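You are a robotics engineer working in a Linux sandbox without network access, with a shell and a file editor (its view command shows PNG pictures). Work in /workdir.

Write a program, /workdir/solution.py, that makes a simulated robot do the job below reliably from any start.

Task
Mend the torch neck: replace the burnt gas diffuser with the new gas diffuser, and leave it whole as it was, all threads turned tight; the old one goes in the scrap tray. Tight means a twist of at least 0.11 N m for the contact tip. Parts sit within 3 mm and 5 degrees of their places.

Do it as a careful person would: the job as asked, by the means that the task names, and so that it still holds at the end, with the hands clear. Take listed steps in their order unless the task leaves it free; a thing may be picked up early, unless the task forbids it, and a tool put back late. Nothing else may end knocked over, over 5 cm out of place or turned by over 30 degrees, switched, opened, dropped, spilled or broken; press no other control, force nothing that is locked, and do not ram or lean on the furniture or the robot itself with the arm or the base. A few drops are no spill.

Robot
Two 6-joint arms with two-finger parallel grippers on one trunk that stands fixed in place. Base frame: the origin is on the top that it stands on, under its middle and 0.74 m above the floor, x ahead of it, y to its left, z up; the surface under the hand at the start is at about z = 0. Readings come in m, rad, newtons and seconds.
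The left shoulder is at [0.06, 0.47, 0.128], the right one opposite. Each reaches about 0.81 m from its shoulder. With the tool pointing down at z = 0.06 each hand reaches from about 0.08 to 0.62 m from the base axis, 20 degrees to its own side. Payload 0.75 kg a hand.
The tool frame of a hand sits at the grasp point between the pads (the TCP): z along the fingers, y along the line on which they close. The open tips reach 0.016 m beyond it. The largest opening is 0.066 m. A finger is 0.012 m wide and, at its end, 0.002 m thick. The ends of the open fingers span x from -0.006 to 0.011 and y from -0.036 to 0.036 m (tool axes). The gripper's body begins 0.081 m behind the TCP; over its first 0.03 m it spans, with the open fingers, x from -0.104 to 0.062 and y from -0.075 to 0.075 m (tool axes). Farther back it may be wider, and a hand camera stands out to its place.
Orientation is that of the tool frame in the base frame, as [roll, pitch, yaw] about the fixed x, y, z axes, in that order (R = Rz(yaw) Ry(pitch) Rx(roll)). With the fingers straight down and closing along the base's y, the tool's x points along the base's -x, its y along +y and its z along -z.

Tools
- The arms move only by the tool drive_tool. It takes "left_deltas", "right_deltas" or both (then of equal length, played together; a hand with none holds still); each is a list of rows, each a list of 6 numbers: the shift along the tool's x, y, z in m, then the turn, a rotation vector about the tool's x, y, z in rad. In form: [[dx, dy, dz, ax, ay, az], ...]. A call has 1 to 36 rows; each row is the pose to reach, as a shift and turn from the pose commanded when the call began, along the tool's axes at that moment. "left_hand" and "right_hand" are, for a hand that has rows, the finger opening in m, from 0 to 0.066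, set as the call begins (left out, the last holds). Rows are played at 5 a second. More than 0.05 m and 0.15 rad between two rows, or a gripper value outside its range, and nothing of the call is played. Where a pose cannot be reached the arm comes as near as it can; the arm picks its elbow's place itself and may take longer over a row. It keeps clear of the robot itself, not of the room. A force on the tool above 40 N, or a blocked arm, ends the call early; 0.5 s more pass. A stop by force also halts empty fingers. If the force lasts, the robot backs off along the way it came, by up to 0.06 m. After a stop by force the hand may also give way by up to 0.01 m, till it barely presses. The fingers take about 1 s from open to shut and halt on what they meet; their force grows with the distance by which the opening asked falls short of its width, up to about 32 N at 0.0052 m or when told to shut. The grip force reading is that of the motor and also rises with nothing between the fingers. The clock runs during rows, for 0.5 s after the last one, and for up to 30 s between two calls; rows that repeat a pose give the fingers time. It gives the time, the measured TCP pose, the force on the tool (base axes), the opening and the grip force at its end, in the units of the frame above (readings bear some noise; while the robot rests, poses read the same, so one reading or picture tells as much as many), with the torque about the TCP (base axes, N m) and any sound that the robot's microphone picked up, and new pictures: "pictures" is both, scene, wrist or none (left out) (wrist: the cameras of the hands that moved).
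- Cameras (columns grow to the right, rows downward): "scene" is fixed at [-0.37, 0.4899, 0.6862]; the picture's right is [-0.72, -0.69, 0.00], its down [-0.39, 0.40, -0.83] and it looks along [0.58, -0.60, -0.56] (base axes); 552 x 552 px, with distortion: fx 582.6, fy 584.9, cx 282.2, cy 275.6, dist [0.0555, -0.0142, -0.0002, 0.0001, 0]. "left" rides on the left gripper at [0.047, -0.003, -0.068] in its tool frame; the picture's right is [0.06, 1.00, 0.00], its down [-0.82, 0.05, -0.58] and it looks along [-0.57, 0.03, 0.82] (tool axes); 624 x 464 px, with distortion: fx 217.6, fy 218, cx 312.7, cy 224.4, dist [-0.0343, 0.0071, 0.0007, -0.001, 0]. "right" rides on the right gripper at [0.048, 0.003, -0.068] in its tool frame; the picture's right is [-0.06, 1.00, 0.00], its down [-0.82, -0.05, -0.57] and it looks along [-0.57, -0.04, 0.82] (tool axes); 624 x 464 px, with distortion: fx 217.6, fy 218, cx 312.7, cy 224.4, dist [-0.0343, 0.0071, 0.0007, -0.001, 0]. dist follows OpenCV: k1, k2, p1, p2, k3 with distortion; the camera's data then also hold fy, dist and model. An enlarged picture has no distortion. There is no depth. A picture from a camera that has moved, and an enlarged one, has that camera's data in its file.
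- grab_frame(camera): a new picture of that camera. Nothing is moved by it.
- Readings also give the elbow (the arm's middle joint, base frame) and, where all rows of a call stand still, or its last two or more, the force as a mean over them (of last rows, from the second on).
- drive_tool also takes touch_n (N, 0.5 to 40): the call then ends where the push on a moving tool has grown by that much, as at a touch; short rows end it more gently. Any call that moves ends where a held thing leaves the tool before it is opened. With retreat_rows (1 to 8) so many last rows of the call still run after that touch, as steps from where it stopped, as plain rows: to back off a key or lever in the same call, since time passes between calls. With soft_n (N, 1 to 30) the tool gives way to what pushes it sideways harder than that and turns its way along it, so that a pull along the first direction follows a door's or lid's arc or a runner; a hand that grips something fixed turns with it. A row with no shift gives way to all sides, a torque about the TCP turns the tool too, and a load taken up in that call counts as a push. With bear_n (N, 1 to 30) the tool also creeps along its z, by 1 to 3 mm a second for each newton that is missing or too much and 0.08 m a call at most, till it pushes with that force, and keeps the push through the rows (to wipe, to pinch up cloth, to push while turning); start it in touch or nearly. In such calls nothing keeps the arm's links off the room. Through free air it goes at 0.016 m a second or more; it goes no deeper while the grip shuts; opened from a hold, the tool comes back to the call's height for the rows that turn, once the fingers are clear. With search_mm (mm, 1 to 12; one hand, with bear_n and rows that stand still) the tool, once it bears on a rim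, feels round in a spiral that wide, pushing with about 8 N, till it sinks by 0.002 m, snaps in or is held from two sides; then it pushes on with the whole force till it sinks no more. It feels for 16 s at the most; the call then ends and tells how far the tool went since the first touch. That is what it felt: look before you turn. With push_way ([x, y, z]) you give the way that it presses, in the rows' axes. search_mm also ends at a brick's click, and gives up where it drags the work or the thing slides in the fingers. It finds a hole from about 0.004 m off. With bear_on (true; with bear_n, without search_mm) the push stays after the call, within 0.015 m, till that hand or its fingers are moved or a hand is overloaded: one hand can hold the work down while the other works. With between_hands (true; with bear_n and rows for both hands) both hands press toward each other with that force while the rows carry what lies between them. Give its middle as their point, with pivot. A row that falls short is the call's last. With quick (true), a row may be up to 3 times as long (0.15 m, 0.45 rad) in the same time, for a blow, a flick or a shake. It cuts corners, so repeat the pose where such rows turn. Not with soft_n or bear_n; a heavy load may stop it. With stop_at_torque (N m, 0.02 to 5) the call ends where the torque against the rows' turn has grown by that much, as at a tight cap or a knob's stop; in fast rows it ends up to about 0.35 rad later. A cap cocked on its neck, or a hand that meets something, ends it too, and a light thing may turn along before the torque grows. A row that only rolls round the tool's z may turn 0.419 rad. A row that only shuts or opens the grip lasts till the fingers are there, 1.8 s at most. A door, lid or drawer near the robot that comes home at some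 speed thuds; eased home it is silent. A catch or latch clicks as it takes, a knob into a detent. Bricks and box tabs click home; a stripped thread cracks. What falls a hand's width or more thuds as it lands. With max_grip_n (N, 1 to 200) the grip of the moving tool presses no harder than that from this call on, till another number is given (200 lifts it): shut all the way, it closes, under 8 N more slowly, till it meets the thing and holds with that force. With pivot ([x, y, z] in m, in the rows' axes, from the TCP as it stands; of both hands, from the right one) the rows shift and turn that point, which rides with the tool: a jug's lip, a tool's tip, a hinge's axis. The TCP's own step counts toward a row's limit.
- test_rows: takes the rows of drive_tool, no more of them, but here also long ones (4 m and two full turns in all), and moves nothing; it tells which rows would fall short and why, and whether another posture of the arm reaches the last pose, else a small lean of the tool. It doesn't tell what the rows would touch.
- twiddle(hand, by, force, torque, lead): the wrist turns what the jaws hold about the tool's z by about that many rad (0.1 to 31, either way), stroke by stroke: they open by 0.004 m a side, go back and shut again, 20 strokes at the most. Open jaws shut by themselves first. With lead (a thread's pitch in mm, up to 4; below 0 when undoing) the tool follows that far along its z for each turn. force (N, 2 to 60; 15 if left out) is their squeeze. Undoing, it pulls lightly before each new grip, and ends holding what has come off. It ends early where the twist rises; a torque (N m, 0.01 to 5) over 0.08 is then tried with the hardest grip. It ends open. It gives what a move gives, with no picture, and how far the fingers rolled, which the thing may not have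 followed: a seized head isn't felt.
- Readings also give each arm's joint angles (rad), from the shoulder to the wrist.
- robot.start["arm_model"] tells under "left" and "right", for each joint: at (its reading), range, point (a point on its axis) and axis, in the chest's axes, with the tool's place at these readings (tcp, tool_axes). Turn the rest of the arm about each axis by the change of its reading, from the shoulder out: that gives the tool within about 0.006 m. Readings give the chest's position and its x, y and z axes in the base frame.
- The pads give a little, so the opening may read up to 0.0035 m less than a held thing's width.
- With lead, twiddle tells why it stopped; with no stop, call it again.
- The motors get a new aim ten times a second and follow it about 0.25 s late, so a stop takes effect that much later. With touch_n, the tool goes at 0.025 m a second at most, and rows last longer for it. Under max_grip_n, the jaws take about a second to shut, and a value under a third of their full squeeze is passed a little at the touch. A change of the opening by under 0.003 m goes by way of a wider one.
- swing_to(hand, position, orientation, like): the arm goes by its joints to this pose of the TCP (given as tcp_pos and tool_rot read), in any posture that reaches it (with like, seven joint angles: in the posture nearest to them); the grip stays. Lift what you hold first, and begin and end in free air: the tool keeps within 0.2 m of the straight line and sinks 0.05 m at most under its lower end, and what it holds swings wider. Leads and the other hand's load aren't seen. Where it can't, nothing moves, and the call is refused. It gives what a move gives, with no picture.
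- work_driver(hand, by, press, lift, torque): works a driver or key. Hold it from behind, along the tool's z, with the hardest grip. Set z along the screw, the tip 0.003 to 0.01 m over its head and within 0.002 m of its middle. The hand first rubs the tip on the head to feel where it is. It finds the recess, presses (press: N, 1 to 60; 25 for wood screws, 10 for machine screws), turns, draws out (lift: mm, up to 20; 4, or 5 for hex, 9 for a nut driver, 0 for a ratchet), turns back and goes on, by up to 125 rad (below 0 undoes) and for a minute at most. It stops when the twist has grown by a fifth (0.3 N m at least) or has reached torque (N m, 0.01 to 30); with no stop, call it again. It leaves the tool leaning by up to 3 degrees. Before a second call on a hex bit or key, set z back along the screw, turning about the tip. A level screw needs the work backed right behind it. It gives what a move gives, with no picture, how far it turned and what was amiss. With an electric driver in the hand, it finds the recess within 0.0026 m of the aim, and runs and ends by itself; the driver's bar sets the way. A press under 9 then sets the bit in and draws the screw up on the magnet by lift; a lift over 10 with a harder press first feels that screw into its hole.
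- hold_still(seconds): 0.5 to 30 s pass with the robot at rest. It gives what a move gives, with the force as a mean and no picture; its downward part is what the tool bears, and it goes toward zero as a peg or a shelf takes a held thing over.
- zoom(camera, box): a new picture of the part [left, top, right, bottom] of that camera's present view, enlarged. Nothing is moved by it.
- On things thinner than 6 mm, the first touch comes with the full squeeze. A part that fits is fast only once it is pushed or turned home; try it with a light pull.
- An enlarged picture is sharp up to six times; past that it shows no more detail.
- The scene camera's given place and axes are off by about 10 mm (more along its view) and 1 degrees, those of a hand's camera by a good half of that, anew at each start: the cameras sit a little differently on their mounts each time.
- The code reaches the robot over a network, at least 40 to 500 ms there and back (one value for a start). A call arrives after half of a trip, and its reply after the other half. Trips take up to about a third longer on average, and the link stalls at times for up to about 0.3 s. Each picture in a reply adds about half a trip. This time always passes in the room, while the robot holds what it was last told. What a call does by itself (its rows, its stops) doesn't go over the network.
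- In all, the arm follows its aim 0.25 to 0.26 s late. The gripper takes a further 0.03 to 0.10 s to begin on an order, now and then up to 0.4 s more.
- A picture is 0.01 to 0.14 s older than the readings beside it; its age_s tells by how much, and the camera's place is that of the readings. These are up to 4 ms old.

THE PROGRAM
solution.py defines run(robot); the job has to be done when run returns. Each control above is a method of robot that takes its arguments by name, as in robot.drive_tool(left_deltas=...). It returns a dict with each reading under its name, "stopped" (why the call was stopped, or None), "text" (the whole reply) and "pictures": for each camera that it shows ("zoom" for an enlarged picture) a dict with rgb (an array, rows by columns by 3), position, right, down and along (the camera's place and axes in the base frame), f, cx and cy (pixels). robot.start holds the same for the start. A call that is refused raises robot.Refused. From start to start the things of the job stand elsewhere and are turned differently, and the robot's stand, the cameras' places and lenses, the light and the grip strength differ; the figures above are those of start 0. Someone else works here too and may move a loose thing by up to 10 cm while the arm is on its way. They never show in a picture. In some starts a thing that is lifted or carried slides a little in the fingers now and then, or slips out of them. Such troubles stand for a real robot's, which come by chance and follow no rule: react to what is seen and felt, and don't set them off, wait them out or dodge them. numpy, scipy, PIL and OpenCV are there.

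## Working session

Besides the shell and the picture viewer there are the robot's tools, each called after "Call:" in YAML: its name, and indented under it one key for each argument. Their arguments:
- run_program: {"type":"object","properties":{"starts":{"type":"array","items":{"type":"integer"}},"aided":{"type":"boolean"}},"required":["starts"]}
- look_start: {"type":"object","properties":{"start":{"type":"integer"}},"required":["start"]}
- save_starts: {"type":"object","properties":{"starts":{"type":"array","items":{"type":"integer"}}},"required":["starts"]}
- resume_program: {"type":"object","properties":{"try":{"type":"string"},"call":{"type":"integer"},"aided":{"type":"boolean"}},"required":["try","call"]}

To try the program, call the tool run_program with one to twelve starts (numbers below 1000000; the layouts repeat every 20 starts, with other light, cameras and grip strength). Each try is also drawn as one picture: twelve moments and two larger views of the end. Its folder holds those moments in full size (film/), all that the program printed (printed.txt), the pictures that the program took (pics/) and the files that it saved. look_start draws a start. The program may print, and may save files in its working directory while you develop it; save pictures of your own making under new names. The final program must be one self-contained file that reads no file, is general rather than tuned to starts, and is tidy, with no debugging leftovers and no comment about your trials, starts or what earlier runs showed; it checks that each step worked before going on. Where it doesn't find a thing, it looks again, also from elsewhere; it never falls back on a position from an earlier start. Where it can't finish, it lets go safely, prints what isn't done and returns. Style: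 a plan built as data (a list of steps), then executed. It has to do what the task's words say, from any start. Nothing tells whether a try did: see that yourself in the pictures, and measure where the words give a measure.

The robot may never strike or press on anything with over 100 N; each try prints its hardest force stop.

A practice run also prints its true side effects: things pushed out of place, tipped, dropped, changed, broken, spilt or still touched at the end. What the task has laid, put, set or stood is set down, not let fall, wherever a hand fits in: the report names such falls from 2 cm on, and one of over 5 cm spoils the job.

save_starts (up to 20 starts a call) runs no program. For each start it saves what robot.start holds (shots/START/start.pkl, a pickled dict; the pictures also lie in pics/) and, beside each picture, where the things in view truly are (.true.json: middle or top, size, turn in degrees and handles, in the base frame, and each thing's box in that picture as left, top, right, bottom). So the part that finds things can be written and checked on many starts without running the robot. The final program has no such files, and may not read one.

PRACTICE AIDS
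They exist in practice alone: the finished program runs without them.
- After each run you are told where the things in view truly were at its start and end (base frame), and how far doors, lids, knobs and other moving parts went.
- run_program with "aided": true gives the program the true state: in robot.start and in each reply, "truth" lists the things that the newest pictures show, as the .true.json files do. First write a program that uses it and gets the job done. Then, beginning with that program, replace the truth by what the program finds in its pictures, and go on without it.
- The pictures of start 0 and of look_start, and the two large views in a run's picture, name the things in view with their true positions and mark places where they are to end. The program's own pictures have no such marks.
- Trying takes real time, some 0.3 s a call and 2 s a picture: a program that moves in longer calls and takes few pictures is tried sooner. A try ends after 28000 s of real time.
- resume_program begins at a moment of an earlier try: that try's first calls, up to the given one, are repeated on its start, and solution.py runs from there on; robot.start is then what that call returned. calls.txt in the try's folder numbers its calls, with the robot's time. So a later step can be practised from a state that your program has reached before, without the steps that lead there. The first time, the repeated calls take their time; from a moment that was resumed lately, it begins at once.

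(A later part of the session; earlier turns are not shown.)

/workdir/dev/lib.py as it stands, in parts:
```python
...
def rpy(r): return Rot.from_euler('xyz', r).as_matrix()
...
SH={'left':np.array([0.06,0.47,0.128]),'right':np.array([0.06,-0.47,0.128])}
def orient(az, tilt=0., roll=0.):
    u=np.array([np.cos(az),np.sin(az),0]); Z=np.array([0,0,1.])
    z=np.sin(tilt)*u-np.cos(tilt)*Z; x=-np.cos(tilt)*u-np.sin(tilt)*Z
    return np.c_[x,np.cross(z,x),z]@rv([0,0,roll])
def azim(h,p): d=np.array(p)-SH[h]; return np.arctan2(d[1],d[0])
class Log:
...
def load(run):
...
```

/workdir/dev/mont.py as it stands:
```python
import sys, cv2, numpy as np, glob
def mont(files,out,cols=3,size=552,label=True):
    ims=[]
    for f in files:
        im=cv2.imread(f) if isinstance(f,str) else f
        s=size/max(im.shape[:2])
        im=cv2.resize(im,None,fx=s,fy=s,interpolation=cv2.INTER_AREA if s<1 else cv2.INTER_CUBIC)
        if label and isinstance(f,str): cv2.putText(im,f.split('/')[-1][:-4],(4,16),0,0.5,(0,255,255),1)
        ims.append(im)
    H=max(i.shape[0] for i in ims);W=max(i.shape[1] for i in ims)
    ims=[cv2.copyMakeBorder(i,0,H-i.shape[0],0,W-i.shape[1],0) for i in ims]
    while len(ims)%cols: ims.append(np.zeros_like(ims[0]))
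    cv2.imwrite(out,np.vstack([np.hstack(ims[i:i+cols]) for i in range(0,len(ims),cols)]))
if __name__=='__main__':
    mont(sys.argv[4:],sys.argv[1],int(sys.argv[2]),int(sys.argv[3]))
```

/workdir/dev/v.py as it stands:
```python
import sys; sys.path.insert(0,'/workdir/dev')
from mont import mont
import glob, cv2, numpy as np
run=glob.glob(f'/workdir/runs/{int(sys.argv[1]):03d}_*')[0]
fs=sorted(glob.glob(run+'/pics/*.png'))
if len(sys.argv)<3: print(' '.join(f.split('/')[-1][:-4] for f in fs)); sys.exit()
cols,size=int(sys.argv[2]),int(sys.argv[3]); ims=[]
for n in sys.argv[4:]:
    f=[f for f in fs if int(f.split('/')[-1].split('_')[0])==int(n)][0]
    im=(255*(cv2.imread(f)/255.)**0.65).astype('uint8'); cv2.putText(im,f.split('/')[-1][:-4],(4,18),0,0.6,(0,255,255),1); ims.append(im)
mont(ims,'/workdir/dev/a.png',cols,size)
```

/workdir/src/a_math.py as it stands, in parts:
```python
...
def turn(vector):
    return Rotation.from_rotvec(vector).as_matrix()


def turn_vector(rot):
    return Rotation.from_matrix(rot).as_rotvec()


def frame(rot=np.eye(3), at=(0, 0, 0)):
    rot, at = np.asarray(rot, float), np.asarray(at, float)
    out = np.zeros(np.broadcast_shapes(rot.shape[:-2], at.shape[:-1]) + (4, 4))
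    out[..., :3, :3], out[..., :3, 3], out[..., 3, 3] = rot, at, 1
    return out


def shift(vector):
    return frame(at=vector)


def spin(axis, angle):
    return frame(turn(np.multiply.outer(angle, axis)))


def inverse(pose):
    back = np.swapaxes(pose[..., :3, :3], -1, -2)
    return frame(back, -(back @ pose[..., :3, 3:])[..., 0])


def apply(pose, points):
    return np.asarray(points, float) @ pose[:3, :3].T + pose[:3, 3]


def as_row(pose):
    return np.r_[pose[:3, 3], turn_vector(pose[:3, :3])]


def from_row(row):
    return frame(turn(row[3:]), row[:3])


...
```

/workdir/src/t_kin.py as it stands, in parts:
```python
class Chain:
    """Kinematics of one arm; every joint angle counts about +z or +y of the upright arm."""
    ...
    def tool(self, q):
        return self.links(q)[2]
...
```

```bash
cd /workdir/dev; cat > plot.py <<'E'
import numpy as np, cv2
def plot(series,size=(330,250),title='',dots=True):
    W,H=size; im=np.full((H,W,3),255,'uint8'); A=np.vstack([np.c_[x,y] for x,y in series]); lo,hi=A.min(0),A.max(0); hi=np.maximum(hi,lo+1e-9)
    f=lambda x,y:np.c_[35+(np.array(x)-lo[0])/(hi[0]-lo[0])*(W-45),H-20-(np.array(y)-lo[1])/(hi[1]-lo[1])*(H-40)].astype('i4')
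    if lo[1]<0<hi[1]: cv2.polylines(im,[f([lo[0],hi[0]],[0,0])],False,(200,200,200))
    for (x,y),c in zip(series,[(200,0,0),(0,0,220),(0,150,0),(0,140,200),(150,0,150),(90,90,90)]*5):
        p=f(x,y); cv2.polylines(im,[p],False,c,1,cv2.LINE_AA)
        if dots:
            for u in p: cv2.circle(im,tuple(u),1,c,-1)
    for t,o in ((title,(60,12)),(f'{hi[1]:.3g}',(0,24)),(f'{lo[1]:.3g}',(0,H-20)),(f'{lo[0]:.3g}',(30,H-4)),(f'{hi[0]:.3g}',(W-40,H-4))): cv2.putText(im,t,o,0,0.38,(0,0,0),1,cv2.LINE_AA)
    return im
def grid(ims,cols,out='/workdir/dev/a.png'):
    while len(ims)%cols: ims.append(ims[0]*0+255)
    cv2.imwrite(out,np.vstack([np.hstack(ims[i:i+cols]) for i in range(0,len(ims),cols)]))
E
cat > t.py <<'E'
from plot import *
d=np.load('../runs/014_start1/hy.npy'); step=np.array([0.7,3,2,2,1,2])
grid([plot([(d[:,0]*step[j%6],d[:,1+j]*1e3)],(270,240),f'{"LR"[j//6]} q{j%6} vs cmd') for j in range(12)],6)
E
python t.py
```

```text
(no output)
```

View /workdir/dev/a.png

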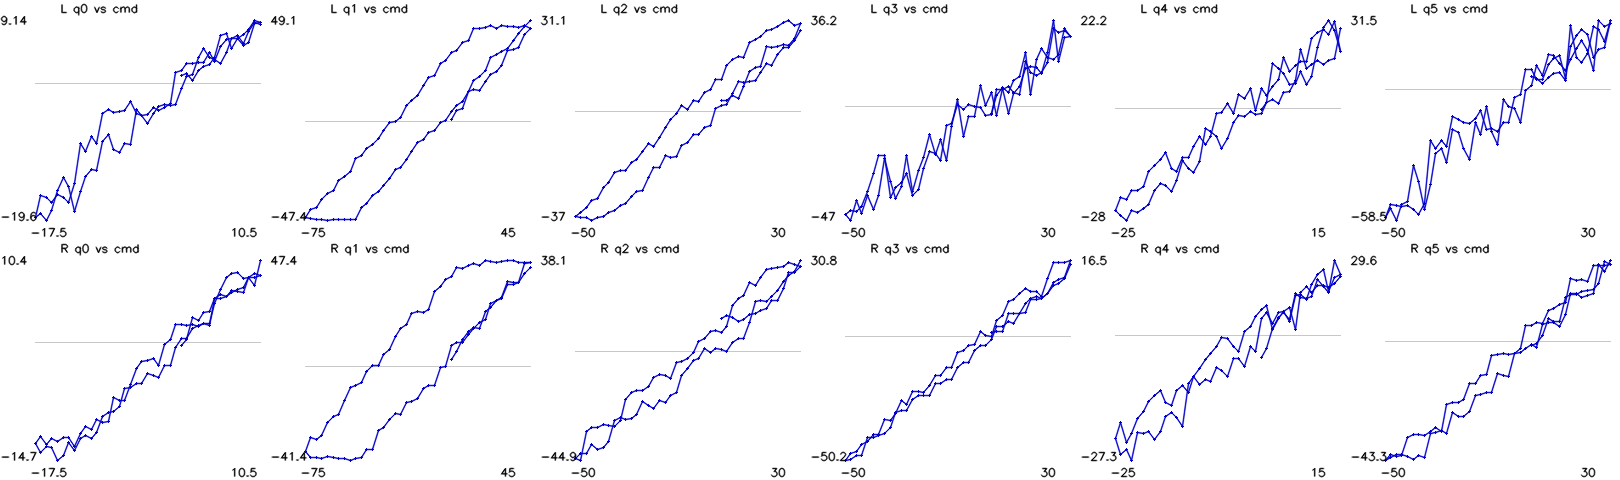

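```bash
cd /workdir/dev; cat > t.py <<'E'
from plot import *
from lib import load,rpy,SH
exec(open('/workdir/src/a_math.py').read()); exec(open('/workdir/src/t_kin.py').read())
L=[e for e in load('../runs/014_start1') if e[1]=='drive_tool']; d=np.load('../runs/014_start1/hy.npy'); step=np.array([0.7,3,2,2,1,2]); ims=[]
for h in SH:
    C=Chain(SH[h]); s=-1 if h=='left' else 1
    q=np.array([e[3][h+'_joint angles'] for e in L])[:,[0,1,3,4,5,6]]*[s,1,1,s,1,s]
    P=np.array([frame(rpy(e[3][h+'_tool_rot']),e[3][h+'_tcp_pos']) for e in L]); F=C.tool(q)
    E=np.array([np.r_[p[:3,3]-f[:3,3],turn_vector(p[:3,:3]@f[:3,:3].T)] for p,f in zip(P,F)])*1e3
    print(h,'pose-fk mean',E.mean(0),'sd',E.std(0))
    ims+=[plot([(d[:,0]*step[j],(q[:,j]-q[0,j])*1e3)],(270,200),f'{h} q{j} read') for j in range(6)]
    ims+=[plot([(d[:,0],(P[:,j,3]-P[0,j,3])*1e3)],(270,200),f'{h} pos{j}') for j in range(3)]
    ims+=[plot([(d[:,0],np.array([turn_vector(p[:3,:3]@P[0,:3,:3].T)[j] for p in P])*1e3)],(270,200),f'{h} rot{j}') for j in range(3)]
grid(ims,6); print(L[3][3]['text'])
E
python t.py
```

```text
left pose-fk mean [-0.0064  0.0285  0.2982 -0.9119  0.0192  0.6907] sd [0.2698 0.234  0.381  1.2555 0.7201 1.0413]
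right pose-fk mean [ 0.014   0.1364  0.2932  0.7719 -0.6309 -0.7535] sd [0.2728 0.2315 0.3008 1.0184 0.8869 0.9972]
t: 8.9
left_tcp_pos: [0.161, 0.103, 0.1417]
left_tool_rot: [3.126, 0.572, 1.92]
left_wrist_force: [0.1, -1.7, 5.7]
left_moment: [0.19, 0.06, 0.05]
left_width: 0.066
left_finger_force: 0.1
left_joint angles: [1.346, -0.195, 0.0, 2.194, -0.15, 0.581, 0.229]
left_elbow: [0.0603, 0.4699, 0.4341]
right_tcp_pos: [0.2171, -0.0993, 0.2601]
right_tool_rot: [3.133, -0.032, -1.988]
right_wrist_force: [-2.2, -6.0, -2.7]
right_moment: [0.17, -0.16, 0.02]
right_width: 0.066
right_finger_force: 0.1
right_joint angles: [1.166, 0.182, 0.0, 1.232, 0.009, 1.759, 0.012]
right_elbow: [0.104, -0.367, 0.4119]
left joints allow a turn about the tool's z of: [3.316, -2.793]
right joints allow a turn about the tool's z of: [2.967, -2.967]
chest position: [-0.0001, 0.0, 0.128]
chest axes: [[1.0, 0.0, 0.0], [0.0, 1.0, 0.0], [0.0, 0.0, 1.0]]
```

View /workdir/dev/a.png

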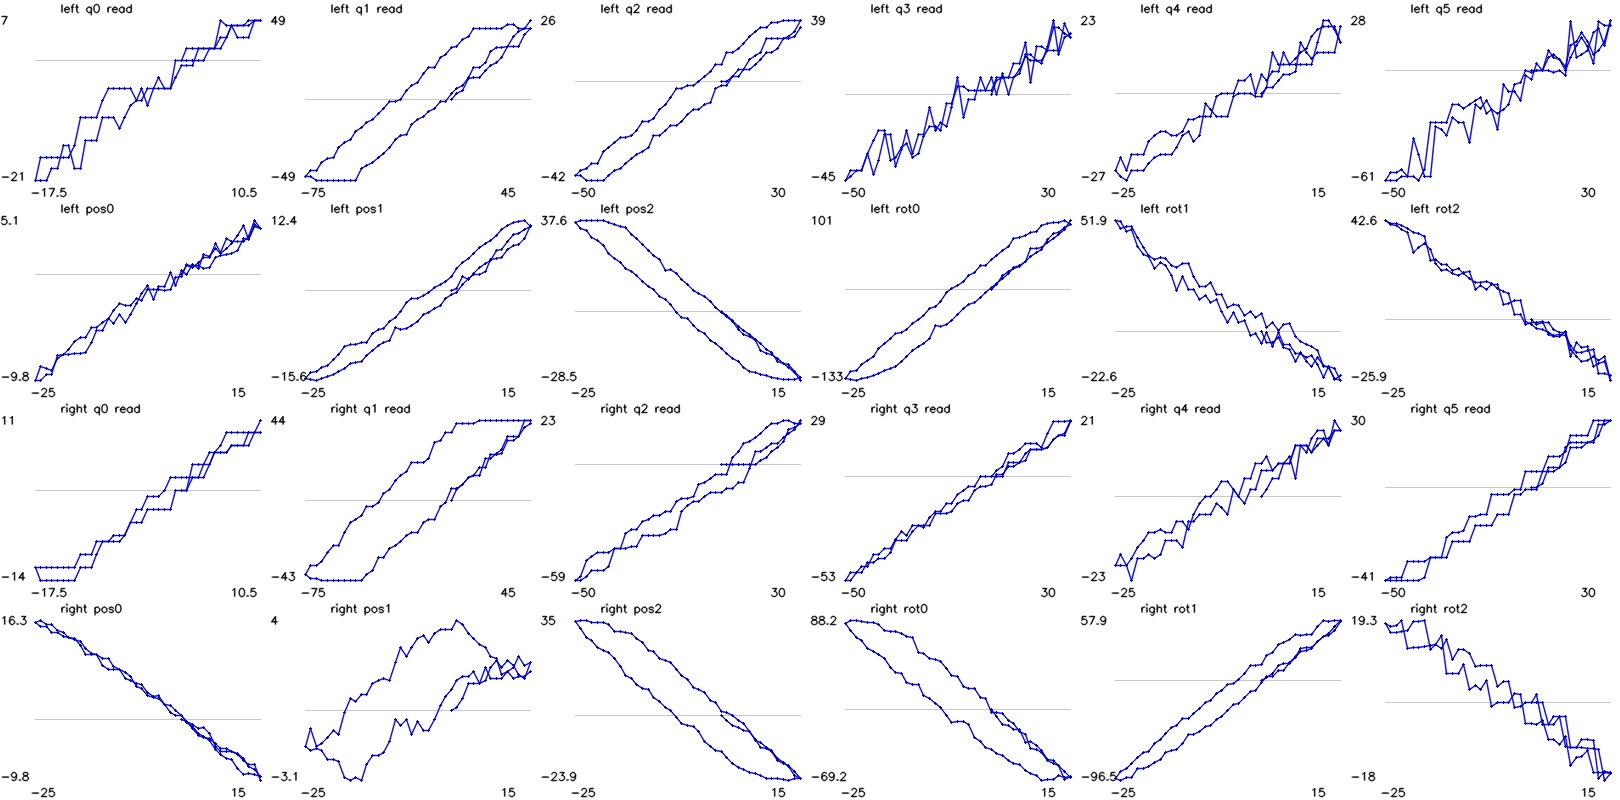

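```bash
cd /workdir/src; rm t_kin.py; cat > b_arm.py <<'E'


# ---------------------------------------------------------------- arms

class Chain:
    """Kinematics of one arm. Joint angles count about +z and +y of the upright arm."""
    LOW = np.array([-2.9, -1.75, 0.1, -2.85, 0.3, -2.85])
    HIGH = np.array([2.9, 1.17, 3.0, 2.85, 2.1, 2.85])

    def __init__(self, model, chest):
        points = np.array(model['point'])
        self.shoulder = points[1] + chest
        elbow = turn(-model['at'][1] * np.array(model['axis'][1])) @ (points[3] - points[1])
        self.upper = np.array([norm(elbow[:2]), 0, elbow[2]])
        self.fore = norm(points[5] - points[3])
        self.hand = norm(model['tcp'] - points[5])

    def links(self, q):
        """Frames of the upper arm, the forearm and the tool."""
        upper = shift(self.shoulder) @ spin(Z, q[..., 0]) @ spin(Y, q[..., 1])
        fore = upper @ shift(self.upper) @ spin(Y, q[..., 2])
        wrist = fore @ shift(Z * self.fore) @ spin(Z, q[..., 3]) @ spin(Y, q[..., 4])
        return upper, fore, wrist @ spin(Z, q[..., 5]) @ shift(Z * self.hand)

    def tool(self, q):
        return self.links(q)[2]

    def solve(self, pose):
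        """Joint angles with the elbow up and the wrist bent forward."""
        wrist = pose[..., :3, 3] - self.hand * pose[..., :3, 2] - self.shoulder
        upper, crook = norm(self.upper), np.arctan2(self.upper[0], self.upper[2])
        cosine = (norm(wrist, axis=-1) ** 2 - upper ** 2 - self.fore ** 2) / (2 * upper * self.fore)
        bend = np.arccos(np.clip(cosine, -1, 1))
        lean = (np.arctan2(norm(wrist[..., :2], axis=-1), wrist[..., 2])
                - np.arctan2(self.fore * np.sin(bend), upper + self.fore * np.cos(bend)))
        waist = np.arctan2(wrist[..., 1], wrist[..., 0])
        rest = inverse(spin(Z, waist) @ spin(Y, lean + bend)) @ pose
        return np.stack([waist, lean - crook, bend + crook,
                         np.arctan2(rest[..., 1, 2], rest[..., 0, 2]),
                         np.arccos(np.clip(rest[..., 2, 2], -1, 1)),
                         np.arctan2(rest[..., 2, 1], -rest[..., 2, 0])], -1)

    def ease(self, q):
        """How far (rad) a posture is from its nearest limit or from the stretched arm."""
        return np.minimum(np.minimum(q - self.LOW, self.HIGH - q).min(-1), q[..., 2] - 0.45)

    def jacobian(self, q, point):
        """Shift of a point of the tool and turn of the tool, for each joint."""
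        here, near = self.tool(q), self.tool(q + 1e-5 * np.eye(6))
        return np.array([np.r_[apply(t, point) - apply(here, point), turn_vector(t[:3, :3] @ here[:3, :3].T)]
                         for t in near]).T / 1e-5


class Arm:
    """One arm with soft, sticking joints, and what the cameras have told about its errors."""

    def __init__(self, robot, side):
        self.robot, self.side = robot, side
        self.chain = Chain(robot.start['arm_model'][side], np.array(robot.start['chest position']))
        self.error = np.eye(4)      # takes the tool's pose as read to its true pose
        self.held = None
        self.take(robot.start)
        self.aim = self.q.copy()    # joint angles last commanded
        self.given_mount = inverse(self.read) @ View(robot.start['pictures'][side]).pose
        self.mount = self.given_mount

    def take(self, reply):
        value = lambda name: np.array(reply[f'{self.side}_{name}'])
        self.read = frame(Rotation.from_euler('xyz', value('tool_rot')).as_matrix(), value('tcp_pos'))
        self.q = self.chain.solve(self.read)
        self.width, self.squeeze = float(value('width')), float(value('finger_force'))
        self.force, self.moment = value('wrist_force'), value('moment')
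        self.stopped = reply.get('stopped')

    @property
    def pose(self):
        return self.error @ self.read

    def joints_for(self, pose):
        return self.chain.solve(inverse(self.error) @ pose)

    def slack(self, q):
        """By how much the command has to lead each joint to move it down, and to move it up."""
        reach = self.chain.upper[2] * np.sin(q[1] + 0.2) + self.chain.fore * np.sin(q[1] + q[2])
        return (np.array([-0.001, -0.010 - 0.065 * reach, -0.016, -0.001, -0.002, -0.002]),
                np.array([0.001, -0.002, -0.004, 0.001, 0.002, 0.002]))

    def drive(self, rows, **options):
        """One call of drive_tool, with rows given as poses relative to the one commanded."""
        target = self.chain.tool(self.aim) @ rows[-1]
        deltas = [[float(v) for v in as_row(row)] for row in rows]
        if 'width' in options:
            options[f'{self.side}_hand'] = float(options.pop('width'))
        self.take(self.robot.drive_tool(**{f'{self.side}_deltas': deltas}, **options))
        self.aim = self.q.copy() if self.stopped else self.chain.solve(target)

    def command(self, aims, **options):
        """Commands a list of postures, cut into rows of an easy pace."""
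        aims, steps = [self.aim, *aims], []
        for a, b in zip(aims, aims[1:]):
            step = as_row(inverse(self.chain.tool(a)) @ self.chain.tool(b))
            count = int(max(norm(step[:3]) / 0.03, np.abs(b - a).sum() / 0.14)) + 1
            steps += list(np.linspace(a, b, count + 1)[1:])
        for first in range(0, len(steps), 35):
            rows = inverse(self.chain.tool(self.aim)) @ self.chain.tool(np.array(steps[first:first + 35]))
            self.drive([*rows, rows[-1]], **options)
            if self.stopped:
                return

    def follow(self, postures, free=True, **options):
        """Moves through postures, leading each joint by its slack."""
        before, lead, aims = self.q, self.aim - self.q, []
        for last, q in zip([self.q, *postures], postures):
            down, up = self.slack(q)
            share = np.clip(np.abs(q - last) / 0.002, 0, 1)
            lead = lead + share * (np.where(q > last, up, down) - lead)
            aims.append(q + lead)
        self.command(aims, **options)
        if free and not self.stopped:
            down, up = self.slack(self.q)
            lead = np.clip(self.aim - self.q, down, up)
            edge = np.where(q > last, up, down)
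            self.aim = self.q + np.where(np.abs(self.q - before) > 0.005, edge, lead)

    def line(self, goal, step=0.01, **options):
        """Moves the tool straight to a pose."""
        start = self.pose
        way = as_row(inverse(start) @ goal)
        count = int(max(norm(way[:3]) / step, norm(way[3:]) / 0.1)) + 1
        self.follow([self.joints_for(start @ from_row(way * k / count)) for k in range(1, count + 1)], **options)

    def miss(self, goal, point):
        """What a point of the tool lacks of its place at the goal, and the turn that is lacking."""
        pose = self.pose
        return np.r_[apply(goal, point) - apply(pose, point), turn_vector(goal[:3, :3] @ pose[:3, :3].T)]

    def settle(self, goal, point=(0, 0, 0), across=0.0005, height=0.002, angle=0.012, tries=10):
        """Small corrections until a point of the tool is within these bounds of its place at the goal."""
        bounds = np.array([across, across, height, angle, angle, angle])
        for attempt in range(tries + 1):
            miss = self.miss(goal, point) / bounds
            if max(norm(miss[:2]), abs(miss[2]), norm(miss[3:])) < 1:
                return True
            if attempt == tries:
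                return False
            effect = self.chain.jacobian(self.q, point) / bounds[:, None]
            others = np.delete(effect, 1, axis=1)
            change = np.linalg.lstsq(others, miss, rcond=1e-4)[0]
            if norm(others @ change - miss) < 0.5:
                change = np.insert(change, 1, 0)    # the stickiest joint, the shoulder, can stay
            else:
                change = np.linalg.lstsq(effect, miss, rcond=1e-4)[0]
            self.follow([self.q + change * (0.9 if norm(miss) > 3 else 0.7)])
            if self.stopped:
                return False

    def fingers(self, width, **options):
        self.drive([np.eye(4)], width=width, **options)
E
cat > t_view.py <<'E'
class View:
    def __init__(s,p): s.pose=frame(Rotation.from_matrix(np.c_[p['right'],p['down'],p['along']]).as_matrix(),p['position'])
E
cd /workdir; cat > solution.py <<'E'
import sys; sys.path.insert(0,'/workdir/dev')
from lib import Log, orient, azim, rpy, SH
for f in ('a_math','b_arm','t_view'): exec(open(f'/workdir/src/{f}.py').read())
def run(robot):
    r=Log(robot); rng=np.random.default_rng(0)
    for h,at,tilt in (('right',[0.2,-0.12,0.25],0),('left',[0.14,-0.04,0.2],0.6),('right',[0.3,-0.2,0.06],0.3)):
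        A=Arm(r,h) if h=='left' or at[2]>0.1 else R
        if h=='right': R=A
        P=frame(orient(azim(h,at),tilt),at); print(A.chain.upper,A.chain.fore,A.chain.hand)
        n=r.n; A.follow([A.joints_for(shift(Z*0.05)@P)]); print('transit',r.n-n,A.miss(shift(Z*0.05)@P,np.zeros(3))*1e3,A.stopped)
        A.line(P); print('line',A.miss(P,np.zeros(3))*1e3)
        for k in range(10):
            G=shift(rng.normal(0,0.002,3))@P@frame(turn(rng.normal(0,0.01,3))); n=r.n; ok=A.settle(G); print(k,ok,r.n-n,(A.miss(G,np.zeros(3))*1e3).round(1))
        for s in (-1,1,-1):
            for k in range(6):
                G=shift(Z*0.004*s)@G; A.line(G); print('  step',s,(A.miss(G,np.zeros(3))*1e3).round(1))
        A.line(shift(Z*0.1)@P)
E
```

```text
(no output)
```

Call:
run_program:
  starts: [1]
  aided: true

```text
start 1: the program ran to its end; ended at 270 s after 227 calls; force stops 0; side effects: none; picture: runs/015_start1/film.png
truly, at the start (base frame, m): gas diffuser middle [0.17, -0.079, 0.012], turned -43.0 degrees; gas shroud middle [0.24, -0.06, 0.171], turned -90.0 degrees; scrap tray top [0.164, 0.15, 0.004], turned -83.0 degrees; clipboard middle [0.52, -0.5, 0.009], turned -86.0 degrees; tip block middle [0.124, -0.232, 0.01], turned -55.0 degrees
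truly, at the end (base frame, m): gas diffuser middle [0.17, -0.079, 0.012], turned -43.0 degrees; gas shroud middle [0.24, -0.06, 0.171], turned -90.0 degrees; scrap tray top [0.164, 0.15, 0.004], turned -83.0 degrees; tip block middle [0.124, -0.232, 0.01], turned -55.0 degrees; leaflet middle [0.535, -0.04, 0.133], turned -82.0 degrees; scrap tray middle [0.164, 0.15, 0.015], turned -83.0 degrees; clipboard middle [0.52, -0.5, 0.009], turned -86.0 degrees
4  5.3  0.3  1.9]
1 False 10 [ 0.6  0.6 -0.2 -2.1 -2.1  0.3]
2 False 10 [-0.8 -0.4 -0.8  0.5 -0.  -2. ]
3 True 2 [ 0.3 -0.4  1.8 -2.1 -4.1  0.1]
4 False 10 [ 0.2 -1.  -0.8 -1.9  2.1  1.2]
5 True 2 [-0.1 -0.5 -0.3  1.6 -0.4  0.4]
6 True 7 [ 0.  -0.2 -0.7 -1.7 -1.2 -5.9]
7 True 3 [ 0.2 -0.4  0.9 -3.1 -0.1  1.5]
8 True 4 [-0.2 -0.2 -0.3  3.7 -2.7  2.1]
9 True 7 [-0.   0.1  1.9 -7.8  1.4  0.7]
  step -1 [ 0.5  1.7 -1.8  3.7 -1.3 -0.4]
  step -1 [ 0.6  0.3  0.7  1.7 -1.6 -0.4]
  step -1 [  0.1   0.3  12.5 -22.8  -6.8   0.6]
  step -1 [ -0.7   0.8   4.6 -12.8   0.7   1.7]
  step -1 [-0.6  1.3 -2.7 10.   3.9  2.7]
  step -1 [ 0.8 -0.7  0.2  4.1 -4.6 -0.2]
  step 1 [ 0.4 -0.5  1.  -8.3 -2.2  1. ]
  step 1 [-0.5  0.2  2.9 -5.2  4.3  2. ]
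  step 1 [-0.2  1.  -1.7  0.9 -3.4 -6.3]
  step 1 [ 0.3  0.8 -2.  10.   3.9  5.7]
  step 1 [ 0.2 -1.1  1.5 -3.5 -0.5  0.3]
  step 1 [-0.5 -0.2 -1.8 -3.3 -2.3 -3.4]
  step -1 [-1.   0.5 -2.   3.3  1.3 -2.2]
  step -1 [-0.1  0.1  1.2  3.3  1.3 -2.2]
  step -1 [ 0.8  0.2  1.1 -3.9  1.9  3.7]
  step -1 [ 0.7 -0.1 -1.5 -5.4 -1.8 -1. ]
  step -1 [ 0.6 -0.1  1.1  1.2 -5.1  1.8]
  step -1 [-1.4  0.3 -0.1  0.3  0.9 -6.2]
[0.0595 0.     0.3   ] 0.30000569994585097 0.19980745731828928
transit 1 [ 2.3    -0.5    -0.8     1.2347 -3.1293 -2.907 ] None
line [-2.8     0.7    -0.1    -1.7499  1.0437  6.4406]
0 True 4 [ 0.3 -0.3 -0.2 -2.5  2.6  0.7]
1 True 2 [-0.1 -0.4  0.6  0.7  0.1 -1.1]
2 False 10 [ 0.5  0.1  1.1  1.6 -5.7 -3.4]
3 True 3 [ 0.1  0.1  0.8  3.4 -1.1  1. ]
4 True 9 [ 0.1 -0.   0.5  2.3 -3.5 -3.1]
5 True 8 [-0.4  0.2 -0.1 -1.6  4.1  1.7]
6 True 3 [ 0.  -0.4 -0.1 -0.8 -3.8  1.7]
7 True 3 [-0.2 -0.1  0.  -2.1 -2.6 -1.9]
8 True 5 [ 0.4  0.   0.7  3.7 -4.6 -1.6]
9 True 3 [-0.5 -0.1  0.2 -0.1 -0.6 -2. ]
  step -1 [ 0.1  1.1  0.6 -2.4  2.8  2.4]
  step -1 [ 1.4  1.6  2.1  8.7 -5.8  0.7]
  step -1 [-0.2 -0.8 -0.1  1.9  0.2  0.7]
  step -1 [-0.2 -0.9 -0.9 -0.3  2.2  0.7]
  step -1 [-0.4 -1.   0.4 -3.1  2.1  0. ]
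  step -1 [ 0.2  1.3 -0.1 -0.1 -0.6  0. ]
  step 1 [ 0.9  0.9  1.7  2.7 -8.1 -1.2]
  step 1 [-1.3  1.  -0.8 -1.9  4.9 -2. ]
  step 1 [-0.6 -0.6  0.6 -0.3  2.2  5.7]
  step 1 [ 1.8  0.3 -0.   1.8 -6.  -0.9]
  step 1 [ 0.  -0.5 -0.6 -1.9  4.9 -2. ]
  step 1 [-0.1  0.1  0.7 -0.6 -2.7 -1.6]
  step -1 [-1.1 -0.8 -0.8 -5.2  2.7  3.7]
  step -1 [-1.6 -0.1 -0.8  4.3  4.4 -2.8]
  step -1 [ 0.5 -0.9  0.1 -0.6 -2.7 -3.6]
  step -1 [ 0.2  0.1 -0.2 -4.3  0.7  1.4]
  step -1 [-0.6  1.2  1.5  5.1  3.7  2.2]
  step -1 [ 0.8  0.8  0.4  1.1 -6.7  5.8]
```

```bash
cd /workdir; cat runs/015*/printed.txt | sed 's/  */ /g' | paste - - 
```

```text
[0.0595 0. 0.3 ] 0.30000569994585097 0.19980745731828928	transit 1 [-1.4 0.4 -4.5 0.2297 11.3204 1.7185] None
line [ 1. -1. 0.9 -2.9368 0.7355 -0.3033]	0 True 3 [-0.2 0.3 -0.8 -1.3 1.1 -1.9]
1 True 6 [ 0.2 -0.2 0.2 0. -3.2 1.2]	2 True 2 [ 0. 0.4 -0.1 1.8 -2.1 2.8]
3 True 5 [-0.3 0.1 -0.2 1.3 -3.8 0.2]	4 True 10 [ 0.2 -0. 1.6 -1.3 3.3 1.5]
5 False 10 [ 0.5 -0.9 -0.4 -0.6 -3.9 1.1]	6 True 3 [-0.2 0.1 -0.6 5.4 0.7 4.7]
7 True 3 [-0.3 0.1 0.9 -1.2 -1.2 0.1]	8 True 1 [ 0.1 -0.2 -0.3 3.2 2.5 6.1]
9 False 10 [-0.5 0.9 -0.6 -1.2 0.1 3.4]	 step -1 [-1.1 0.5 -2.1 -3.3 3. -2.6]
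 step -1 [-0.3 0.4 -0.1 3. 2.7 -2.6]	 step -1 [ 0.5 -0.1 1.4 -0.7 -1.2 3.3]
 step -1 [ 0.2 -0. 1.8 0.6 -0.7 -0.6]	 step -1 [ 0.5 -0. -0.7 0.6 -0.7 -2.6]
 step -1 [ 0.8 -0.3 -0.4 0.6 -0.7 -2.6]	 step 1 [-0.4 0.5 0.1 1.5 -1. 1.4]
 step 1 [-0.3 -0.1 -0.1 -1.8 1.4 3.4]	 step 1 [-0.4 0.3 -0.8 -1.5 2.3 -1.6]
 step 1 [-0.3 0.1 -0.1 1.3 1.2 1.4]	 step 1 [-0.4 0.1 2.3 1.3 1.2 3.4]
 step 1 [-0.4 0.2 -0.5 0.4 1.5 3.4]	 step -1 [ 0.3 -0.5 -2.9 -5.1 -1.7 -3.7]
 step -1 [ 0.2 -1. -1.4 -3.3 -2.4 -0.7]	 step -1 [-0.6 0.3 2.1 2.1 3. 0.4]
 step -1 [ 0.8 -0.5 -0.1 -2.1 -5. -0.7]	 step -1 [-0.4 0.4 -0.1 2.3 0.8 -0.6]
 step -1 [-0.2 1. 0.1 0.4 1.5 -0.6]	[0.0595 0. 0.3 ] 0.3000371143708724 0.1997065096585487
transit 1 [-0.6 2.8 -1.1 -6.5272 9.5279 -1.6933] None	line [-1.4 -0.8 -3. 6.7127 2.3789 -0.5127]
0 True 6 [ 0.4 -0.1 0.4 5.3 0.3 1.9]	1 False 10 [ 0.6 0.6 -0.2 -2.1 -2.1 0.3]
2 False 10 [-0.8 -0.4 -0.8 0.5 -0. -2. ]	3 True 2 [ 0.3 -0.4 1.8 -2.1 -4.1 0.1]
4 False 10 [ 0.2 -1. -0.8 -1.9 2.1 1.2]	5 True 2 [-0.1 -0.5 -0.3 1.6 -0.4 0.4]
6 True 7 [ 0. -0.2 -0.7 -1.7 -1.2 -5.9]	7 True 3 [ 0.2 -0.4 0.9 -3.1 -0.1 1.5]
8 True 4 [-0.2 -0.2 -0.3 3.7 -2.7 2.1]	9 True 7 [-0. 0.1 1.9 -7.8 1.4 0.7]
 step -1 [ 0.5 1.7 -1.8 3.7 -1.3 -0.4]	 step -1 [ 0.6 0.3 0.7 1.7 -1.6 -0.4]
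 step -1 [ 0.1 0.3 12.5 -22.8 -6.8 0.6]	 step -1 [ -0.7 0.8 4.6 -12.8 0.7 1.7]
 step -1 [-0.6 1.3 -2.7 10. 3.9 2.7]	 step -1 [ 0.8 -0.7 0.2 4.1 -4.6 -0.2]
 step 1 [ 0.4 -0.5 1. -8.3 -2.2 1. ]	 step 1 [-0.5 0.2 2.9 -5.2 4.3 2. ]
 step 1 [-0.2 1. -1.7 0.9 -3.4 -6.3]	 step 1 [ 0.3 0.8 -2. 10. 3.9 5.7]
 step 1 [ 0.2 -1.1 1.5 -3.5 -0.5 0.3]	 step 1 [-0.5 -0.2 -1.8 -3.3 -2.3 -3.4]
 step -1 [-1. 0.5 -2. 3.3 1.3 -2.2]	 step -1 [-0.1 0.1 1.2 3.3 1.3 -2.2]
 step -1 [ 0.8 0.2 1.1 -3.9 1.9 3.7]	 step -1 [ 0.7 -0.1 -1.5 -5.4 -1.8 -1. ]
 step -1 [ 0.6 -0.1 1.1 1.2 -5.1 1.8]	 step -1 [-1.4 0.3 -0.1 0.3 0.9 -6.2]
[0.0595 0. 0.3 ] 0.30000569994585097 0.19980745731828928	transit 1 [ 2.3 -0.5 -0.8 1.2347 -3.1293 -2.907 ] None
line [-2.8 0.7 -0.1 -1.7499 1.0437 6.4406]	0 True 4 [ 0.3 -0.3 -0.2 -2.5 2.6 0.7]
1 True 2 [-0.1 -0.4 0.6 0.7 0.1 -1.1]	2 False 10 [ 0.5 0.1 1.1 1.6 -5.7 -3.4]
3 True 3 [ 0.1 0.1 0.8 3.4 -1.1 1. ]	4 True 9 [ 0.1 -0. 0.5 2.3 -3.5 -3.1]
5 True 8 [-0.4 0.2 -0.1 -1.6 4.1 1.7]	6 True 3 [ 0. -0.4 -0.1 -0.8 -3.8 1.7]
7 True 3 [-0.2 -0.1 0. -2.1 -2.6 -1.9]	8 True 5 [ 0.4 0. 0.7 3.7 -4.6 -1.6]
9 True 3 [-0.5 -0.1 0.2 -0.1 -0.6 -2. ]	 step -1 [ 0.1 1.1 0.6 -2.4 2.8 2.4]
 step -1 [ 1.4 1.6 2.1 8.7 -5.8 0.7]	 step -1 [-0.2 -0.8 -0.1 1.9 0.2 0.7]
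 step -1 [-0.2 -0.9 -0.9 -0.3 2.2 0.7]	 step -1 [-0.4 -1. 0.4 -3.1 2.1 0. ]
 step -1 [ 0.2 1.3 -0.1 -0.1 -0.6 0. ]	 step 1 [ 0.9 0.9 1.7 2.7 -8.1 -1.2]
 step 1 [-1.3 1. -0.8 -1.9 4.9 -2. ]	 step 1 [-0.6 -0.6 0.6 -0.3 2.2 5.7]
 step 1 [ 1.8 0.3 -0. 1.8 -6. -0.9]	 step 1 [ 0. -0.5 -0.6 -1.9 4.9 -2. ]
 step 1 [-0.1 0.1 0.7 -0.6 -2.7 -1.6]	 step -1 [-1.1 -0.8 -0.8 -5.2 2.7 3.7]
 step -1 [-1.6 -0.1 -0.8 4.3 4.4 -2.8]	 step -1 [ 0.5 -0.9 0.1 -0.6 -2.7 -3.6]
 step -1 [ 0.2 0.1 -0.2 -4.3 0.7 1.4]	 step -1 [-0.6 1.2 1.5 5.1 3.7 2.2]
 step -1 [ 0.8 0.8 0.4 1.1 -6.7 5.8]	
```

```bash
cd /workdir/dev; cat > t.py <<'E'
from lib import load,rpy,SH
exec(open('/workdir/src/a_math.py').read())
L=[e for e in load('../runs/014_start1') if e[1]=='drive_tool']; d=np.load('../runs/014_start1/hy.npy'); step=np.array([0.7,3,2,2,1,2])
for h in SH:
    s=-1 if h=='left' else 1
    q=np.array([e[3][h+'_joint angles'] for e in L])[:,[0,1,3,4,5,6]]*[s,1,1,s,1,s]*1e3
    P=np.array([frame(rpy(e[3][h+'_tool_rot']),e[3][h+'_tcp_pos']) for e in L])
    E=np.array([np.r_[p[:3,3],turn_vector(p[:3,:3]@P[0,:3,:3].T)] for p in P])*1e3
    sl=slice(30,55); k=d[sl,0]
    res=lambda A:np.array([a-np.polyval(np.polyfit(k,a,2),k) for a in A[sl].T]).T
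    r=res(q); e=res(E)
    print(h,'q sd',r.std(0).round(2),'lag1',[round(np.corrcoef(a[1:],a[:-1])[0,1],2).item() for a in r.T]); print(' pose sd',e.std(0).round(2),'lag1',[round(np.corrcoef(a[1:],a[:-1])[0,1],2).item() for a in e.T])
    print(np.diff(q[sl],axis=0).T.astype(int))
for run in ('008_start1','010_start1'):
  L=load('../runs/'+run); last=None; out=[]
  for n,name,kw,r in L:
    if 'right_tcp_pos' not in r: continue
    p=np.array(r['right_tcp_pos'])*1e3
    if name=='drive_tool' and 'right_deltas' in kw and not np.any(kw['right_deltas']) and last is not None: out.append((p-last).round(1).tolist())
    last=p
  print(run,out[:25])
E
python t.py
```

```text
left q sd [1.56 1.29 1.28 6.31 1.62 7.28] lag1 [0.59, -0.03, 0.45, 0.56, 0.1, 0.61]
 pose sd [0.31 0.46 0.5  2.46 2.28 2.45] lag1 [0.06, 0.55, -0.05, 0.28, 0.3, 0.45]
[[  0   0   0   0  -2   0   2   0   0   0   0  -2  -3   0   0   0  -5  -2   0   0   0   0   0  -4]
 [ -6   0  -4  -5  -2  -3  -6  -1   0  -4  -3  -4  -2  -3  -2  -5  -2  -3  -6  -1  -2  -5   0  -4]
 [ -2  -2  -2   0  -1   0  -4  -3  -2  -4  -1   0  -4  -2  -1   0  -2  -2  -2  -5   0  -2  -1  -2]
 [  0   0   2   0  -9   0 -14   2   0  -5  -9  -2   7  -2  -5  -2  16   0  -5  -7  -9   0   0  -5]
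 [ -2   0  -4   0   0  -1  -6   0   0  -1   0  -4  -1   0   1   0  -1  -2  -4   0   0  -5   4  -4]
 [ -1 -11  -3  -2   2  -2   9  -2  -2  -2   2   0 -10   0   0   0 -26  -6   2   0   4  -2   0  -4]]
right q sd [0.64 1.8  1.97 1.46 1.82 2.4 ] lag1 [0.26, 0.15, 0.3, -0.26, 0.4, 0.28]
 pose sd [0.31 0.33 0.78 2.56 1.45 2.18] lag1 [0.05, 0.25, 0.28, 0.12, -0.1, 0.11]
[[-2 -1  0  0 -2  0 -2 -2  0  0 -1  0  0 -2  0  0 -2  0  0  0  0  0  0  0]
 [-1 -9 -2  0  0 -5 -2 -3 -5 -2 -5 -2  0 -5 -2 -2 -5 -7  0 -4 -5 -2  0 -5]
 [-2 -1 -6 -1  0 -2 -5  0 -2  0 -2 -1 -4  0 -2 -8  0 -2  0  0 -2 -2 -8 -2]
 [-5  0 -2 -2 -5  0 -4  0 -3 -5  1  0 -5  2 -4 -5  0 -3  0 -6  0 -3  0 -4]
 [ 0 -5  2  2  0 -2 -2  0 -2 -3 -4  2  0 -3  0  1 -1  0 -2 -2 -3 -2  3 -3]
 [ 0 -2  0  0  0 -9  0 -1  0 -6 -1  0 -2 -9  0  0 -2  0  0  0 -7  0  0 -1]]
008_start1 [[0.4, 0.0, 0.0]]
010_start1 [[0.0, -0.2, -0.2], [-0.5, -0.7, 0.0], [0.6, 1.6, -1.1], [-0.8, -1.0, 0.1], [-0.5, 1.8, -0.1], [-1.1, -1.2, -0.2], [-0.2, 0.7, -2.1], [-0.5, -1.0, 0.4], [-0.4, 3.0, 0.1], [-1.1, -1.8, -0.1], [-1.1, 1.0, 0.3], [-1.1, -1.5, -0.1], [0.7, 1.5, -0.5], [-1.0, -2.2, 0.4], [-0.4, 0.2, -0.3], [-1.7, -1.7, -0.2], [0.0, 0.1, -0.1], [-6.1, 0.9, 0.1], [0.0, 0.0, -0.3]]
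```

```bash
cd /workdir; cat > solution.py <<'E'
import sys; sys.path.insert(0,'/workdir/dev')
from lib import Log, orient, azim, rpy, SH
for f in ('a_math','b_arm','t_view'): exec(open(f'/workdir/src/{f}.py').read())
def run(robot):
    r=Log(robot); h='left'; at=[0.14,-0.04,0.2]; A=Arm(r,h); P=frame(orient(azim(h,at),0.6),at)
    A.follow([A.joints_for(shift(Z*0.05)@P)]); A.line(P)
    def series(tag,f,n=14):
        E=[]
        for k in range(n): f(k); E.append(A.miss(P,np.zeros(3))*1e3)
        E=np.array(E); print(tag,'sd',E.std(0).round(2),'x',E[:,0].round(1),'y',E[:,1].round(1))
    series('zero',lambda k:A.drive([np.eye(4)]))
    series('tiny',lambda k:A.drive([shift(Z*1e-5*(-1)**k)]))
    series('still',lambda k:A.take(r.hold_still(seconds=1)),6)
    up=lambda d:shift(A.read[:3,:3].T@Z*d)
    series('bob3',lambda k:A.drive([up(0.003),np.eye(4)]))
    series('bob3+5',lambda k:A.drive([up(0.003)]+[np.eye(4)]*5))
    series('bob25',lambda k:A.drive([up(d) for d in (0.012,0.025,0.02,0.015,0.01,0.005,0,0)]))
    series('slow25',lambda k:A.drive([up(d) for d in (0.012,0.025,*np.linspace(0.022,0,16),0)]),10)
    series('touch25',lambda k:A.drive([up(d) for d in (0.012,0.025,0.02,0.015,0.01,0.005,0,0)],touch_n=35),10)
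E
```

```text
(no output)
```

Call:
run_program:
  starts: [1]
  aided: true

```text
start 1: the program ran to its end; ended at 190 s after 98 calls; force stops 0; side effects: none; picture: runs/016_start1/film.png
truly, at the start (base frame, m): gas diffuser middle [0.17, -0.079, 0.012], turned -43.0 degrees; gas shroud middle [0.24, -0.06, 0.171], turned -90.0 degrees; scrap tray top [0.164, 0.15, 0.004], turned -83.0 degrees; clipboard middle [0.52, -0.5, 0.009], turned -86.0 degrees; tip block middle [0.124, -0.232, 0.01], turned -55.0 degrees
truly, at the end (base frame, m): gas diffuser middle [0.17, -0.079, 0.012], turned -43.0 degrees; gas shroud middle [0.24, -0.06, 0.171], turned -90.0 degrees; scrap tray top [0.164, 0.15, 0.004], turned -83.0 degrees; tip block middle [0.124, -0.232, 0.01], turned -55.0 degrees; scrap tray middle [0.164, 0.15, 0.015], turned -83.0 degrees; leaflet middle [0.535, -0.04, 0.133], turned -82.0 degrees; clipboard middle [0.52, -0.5, 0.009], turned -86.0 degrees
zero sd [0.18 0.2  1.14 1.74 0.27 0.96] x [-2.1 -2.2 -2.2 -2.2 -2.3 -2.4 -2.5 -2.4 -2.4 -2.5 -2.5 -2.5 -2.5 -2.8] y [2.7 2.4 2.4 2.5 2.4 2.1 2.1 2.2 2.2 2.2 2.  2.  2.  2.2]
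tiny sd [0.08 0.06 0.45 0.36 0.88 0.56] x [-2.8 -2.8 -2.8 -2.7 -2.7 -2.7 -2.6 -2.6 -2.6 -2.6 -2.6 -2.6 -2.6 -2.6] y [2.2 2.2 2.2 2.1 2.1 2.1 2.1 2.1 2.2 2.2 2.2 2.2 2.2 2.3]
still sd [0.05 0.09 0.21 0.92 0.22 0.05] x [-2.7 -2.7 -2.7 -2.7 -2.6 -2.6] y [2.1 2.1 2.1 2.1 2.3 2.3]
bob3 sd [0.22 0.23 0.17 1.73 0.41 0.98] x [-2.5 -2.5 -2.4 -2.4 -2.3 -2.1 -2.  -2.  -2.  -2.  -2.  -1.9 -1.9 -1.9] y [1.9 1.9 1.9 2.  2.  1.7 1.8 1.9 2.  2.4 2.4 2.3 2.4 2.3]
bob3+5 sd [0.16 0.24 0.24 1.38 0.4  0.26] x [-1.8 -1.9 -1.9 -1.9 -1.9 -1.9 -1.8 -1.8 -1.8 -1.8 -2.1 -2.1 -2.2 -2.3] y [2.2 2.  1.9 1.6 1.8 1.8 1.8 1.8 1.9 1.5 1.5 1.4 1.4 2. ]
bob25 sd [0.47 0.47 1.06 2.04 0.83 0.68] x [-1.8 -1.7 -1.1 -2.2 -2.4 -2.  -2.  -2.1 -2.1 -2.9 -1.4 -1.5 -1.5 -1.3] y [3.3 3.3 4.  2.6 2.4 2.9 2.8 3.1 2.8 3.8 2.8 3.4 3.4 2.4]
slow25 sd [0.29 0.4  0.94 1.3  0.64 1.  ] x [-2.6 -2.2 -2.  -2.4 -2.1 -1.8 -2.1 -1.6 -1.8 -2.3] y [3.2 2.2 3.3 2.8 3.2 2.4 3.6 3.  2.8 3.1]
touch25 sd [0.26 0.52 1.26 2.25 0.34 0.98] x [-1.8 -2.2 -2.1 -1.8 -1.8 -1.9 -2.  -2.5 -2.3 -2.5] y [2.1 2.5 3.6 2.5 2.3 3.4 2.6 3.4 3.4 3. ]
```

```bash
cd /workdir/dev; cat > t.py <<'E'
import pickle,cv2,numpy as np
from mont import mont
ims=[]
for i,c in ((0,'left'),(9,'right'),(7,'left'),(5,'right')):
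    p=pickle.load(open(f'../shots/{i}/start.pkl','rb'))['pictures'][c]; ims.append((255*(p['rgb'][:,:,::-1]/255.)**0.65).astype('uint8'))
mont(ims,'a.png',2,624)
E
python t.py
```

```text
(no output)
```

View /workdir/dev/a.png

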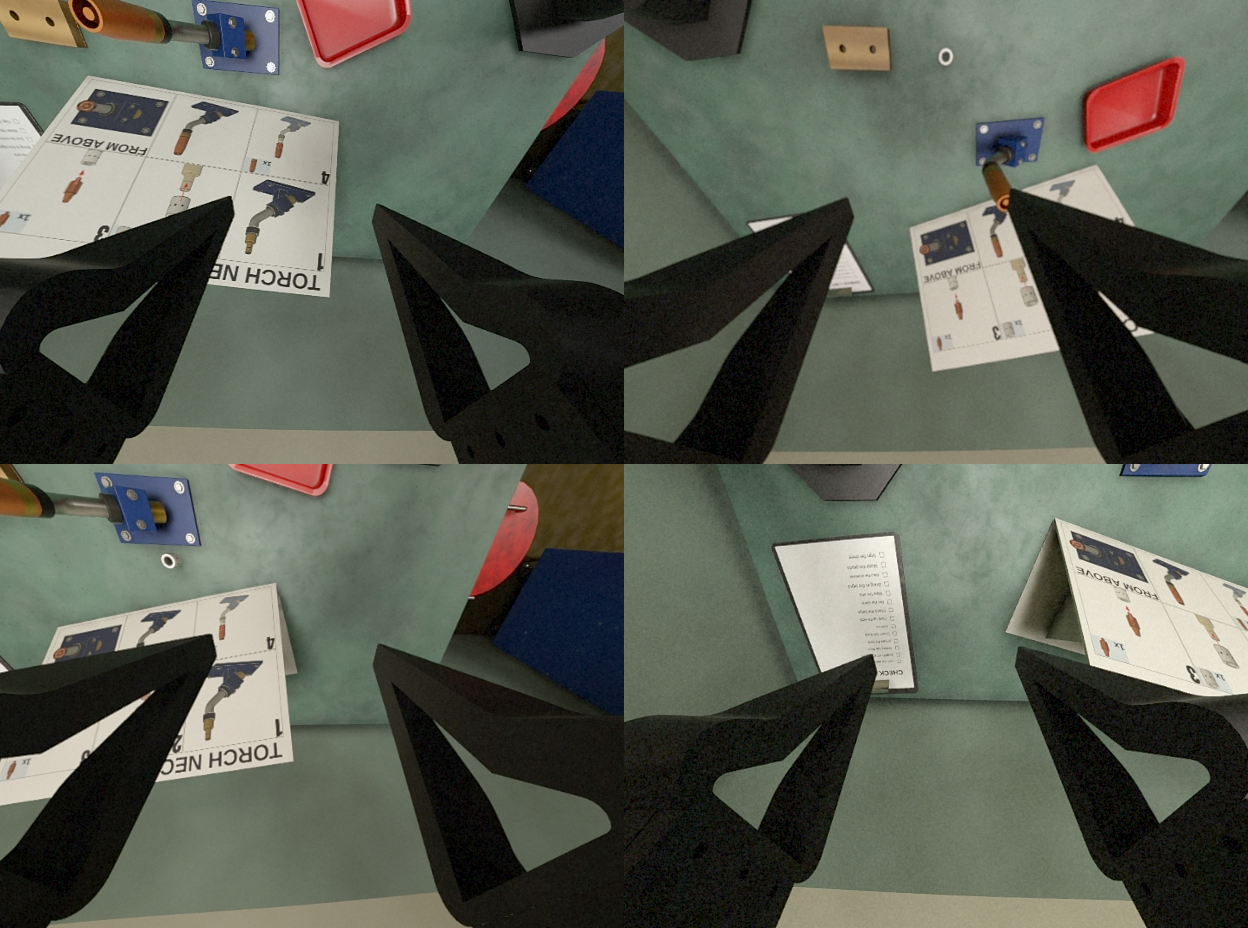

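```bash
cd /workdir/dev; python v.py 13; python v.py 10; python v.py 8;  python v.py 12; python v.py 11
```

```text
235_zoom 236_right 237_left 238_zoom 239_left 240_zoom 245_zoom 247_zoom 252_left 253_zoom 258_left 259_zoom
177_zoom 178_left 185_zoom 193_zoom 201_zoom 209_zoom 217_zoom 225_zoom 233_zoom 241_zoom 249_zoom
078_scene 094_right 095_zoom 102_right 103_zoom 116_right 117_zoom 130_right 131_zoom 143_right 144_zoom 156_right 157_zoom 158_left 159_zoom 171_right 172_zoom 173_left 174_zoom
000_left 000_right 000_scene 002_right 003_zoom 004_right 005_zoom 006_right 007_zoom 008_right 009_zoom 011_right 012_zoom 014_zoom 016_zoom 018_zoom 020_zoom 023_zoom 025_zoom 027_zoom 029_zoom 031_zoom 033_zoom 036_zoom 038_zoom 040_zoom 042_zoom 044_zoom 046_zoom 049_zoom 051_zoom 053_zoom 055_zoom 057_zoom 059_zoom 062_zoom 064_zoom 066_zoom 068_zoom 070_zoom 072_zoom 075_zoom 077_zoom 079_zoom 081_zoom 083_zoom 085_zoom 088_zoom 090_zoom 092_zoom 094_zoom 096_zoom 098_zoom 101_zoom 103_zoom 105_zoom 107_zoom 109_zoom 111_zoom 114_zoom 116_zoom 118_zoom 120_zoom 122_zoom 124_zoom 127_zoom 129_zoom 131_zoom 133_zoom 135_zoom 138_zoom 140_zoom 142_zoom 145_zoom 147_zoom
240_zoom 242_zoom 244_zoom 246_zoom 248_zoom 250_zoom 252_zoom 254_zoom 255_zoom
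```

```bash
cd /workdir/dev; python - <<'E'
import cv2,numpy as np
from mont import mont
R='/workdir/runs/'
fs=['013_start1/pics/235_zoom','013_start1/pics/238_zoom','013_start1/pics/253_zoom','013_start1/pics/247_zoom','008_start1/pics/157_zoom','008_start1/pics/172_zoom','008_start1/pics/131_zoom','008_start1/pics/117_zoom','013_start1/pics/252_left']
mont([(255*(cv2.imread(R+f+'.png')/255.)**0.65).astype('uint8') for f in fs],'a.png',3,540)
E
```

```text
(no output)
```

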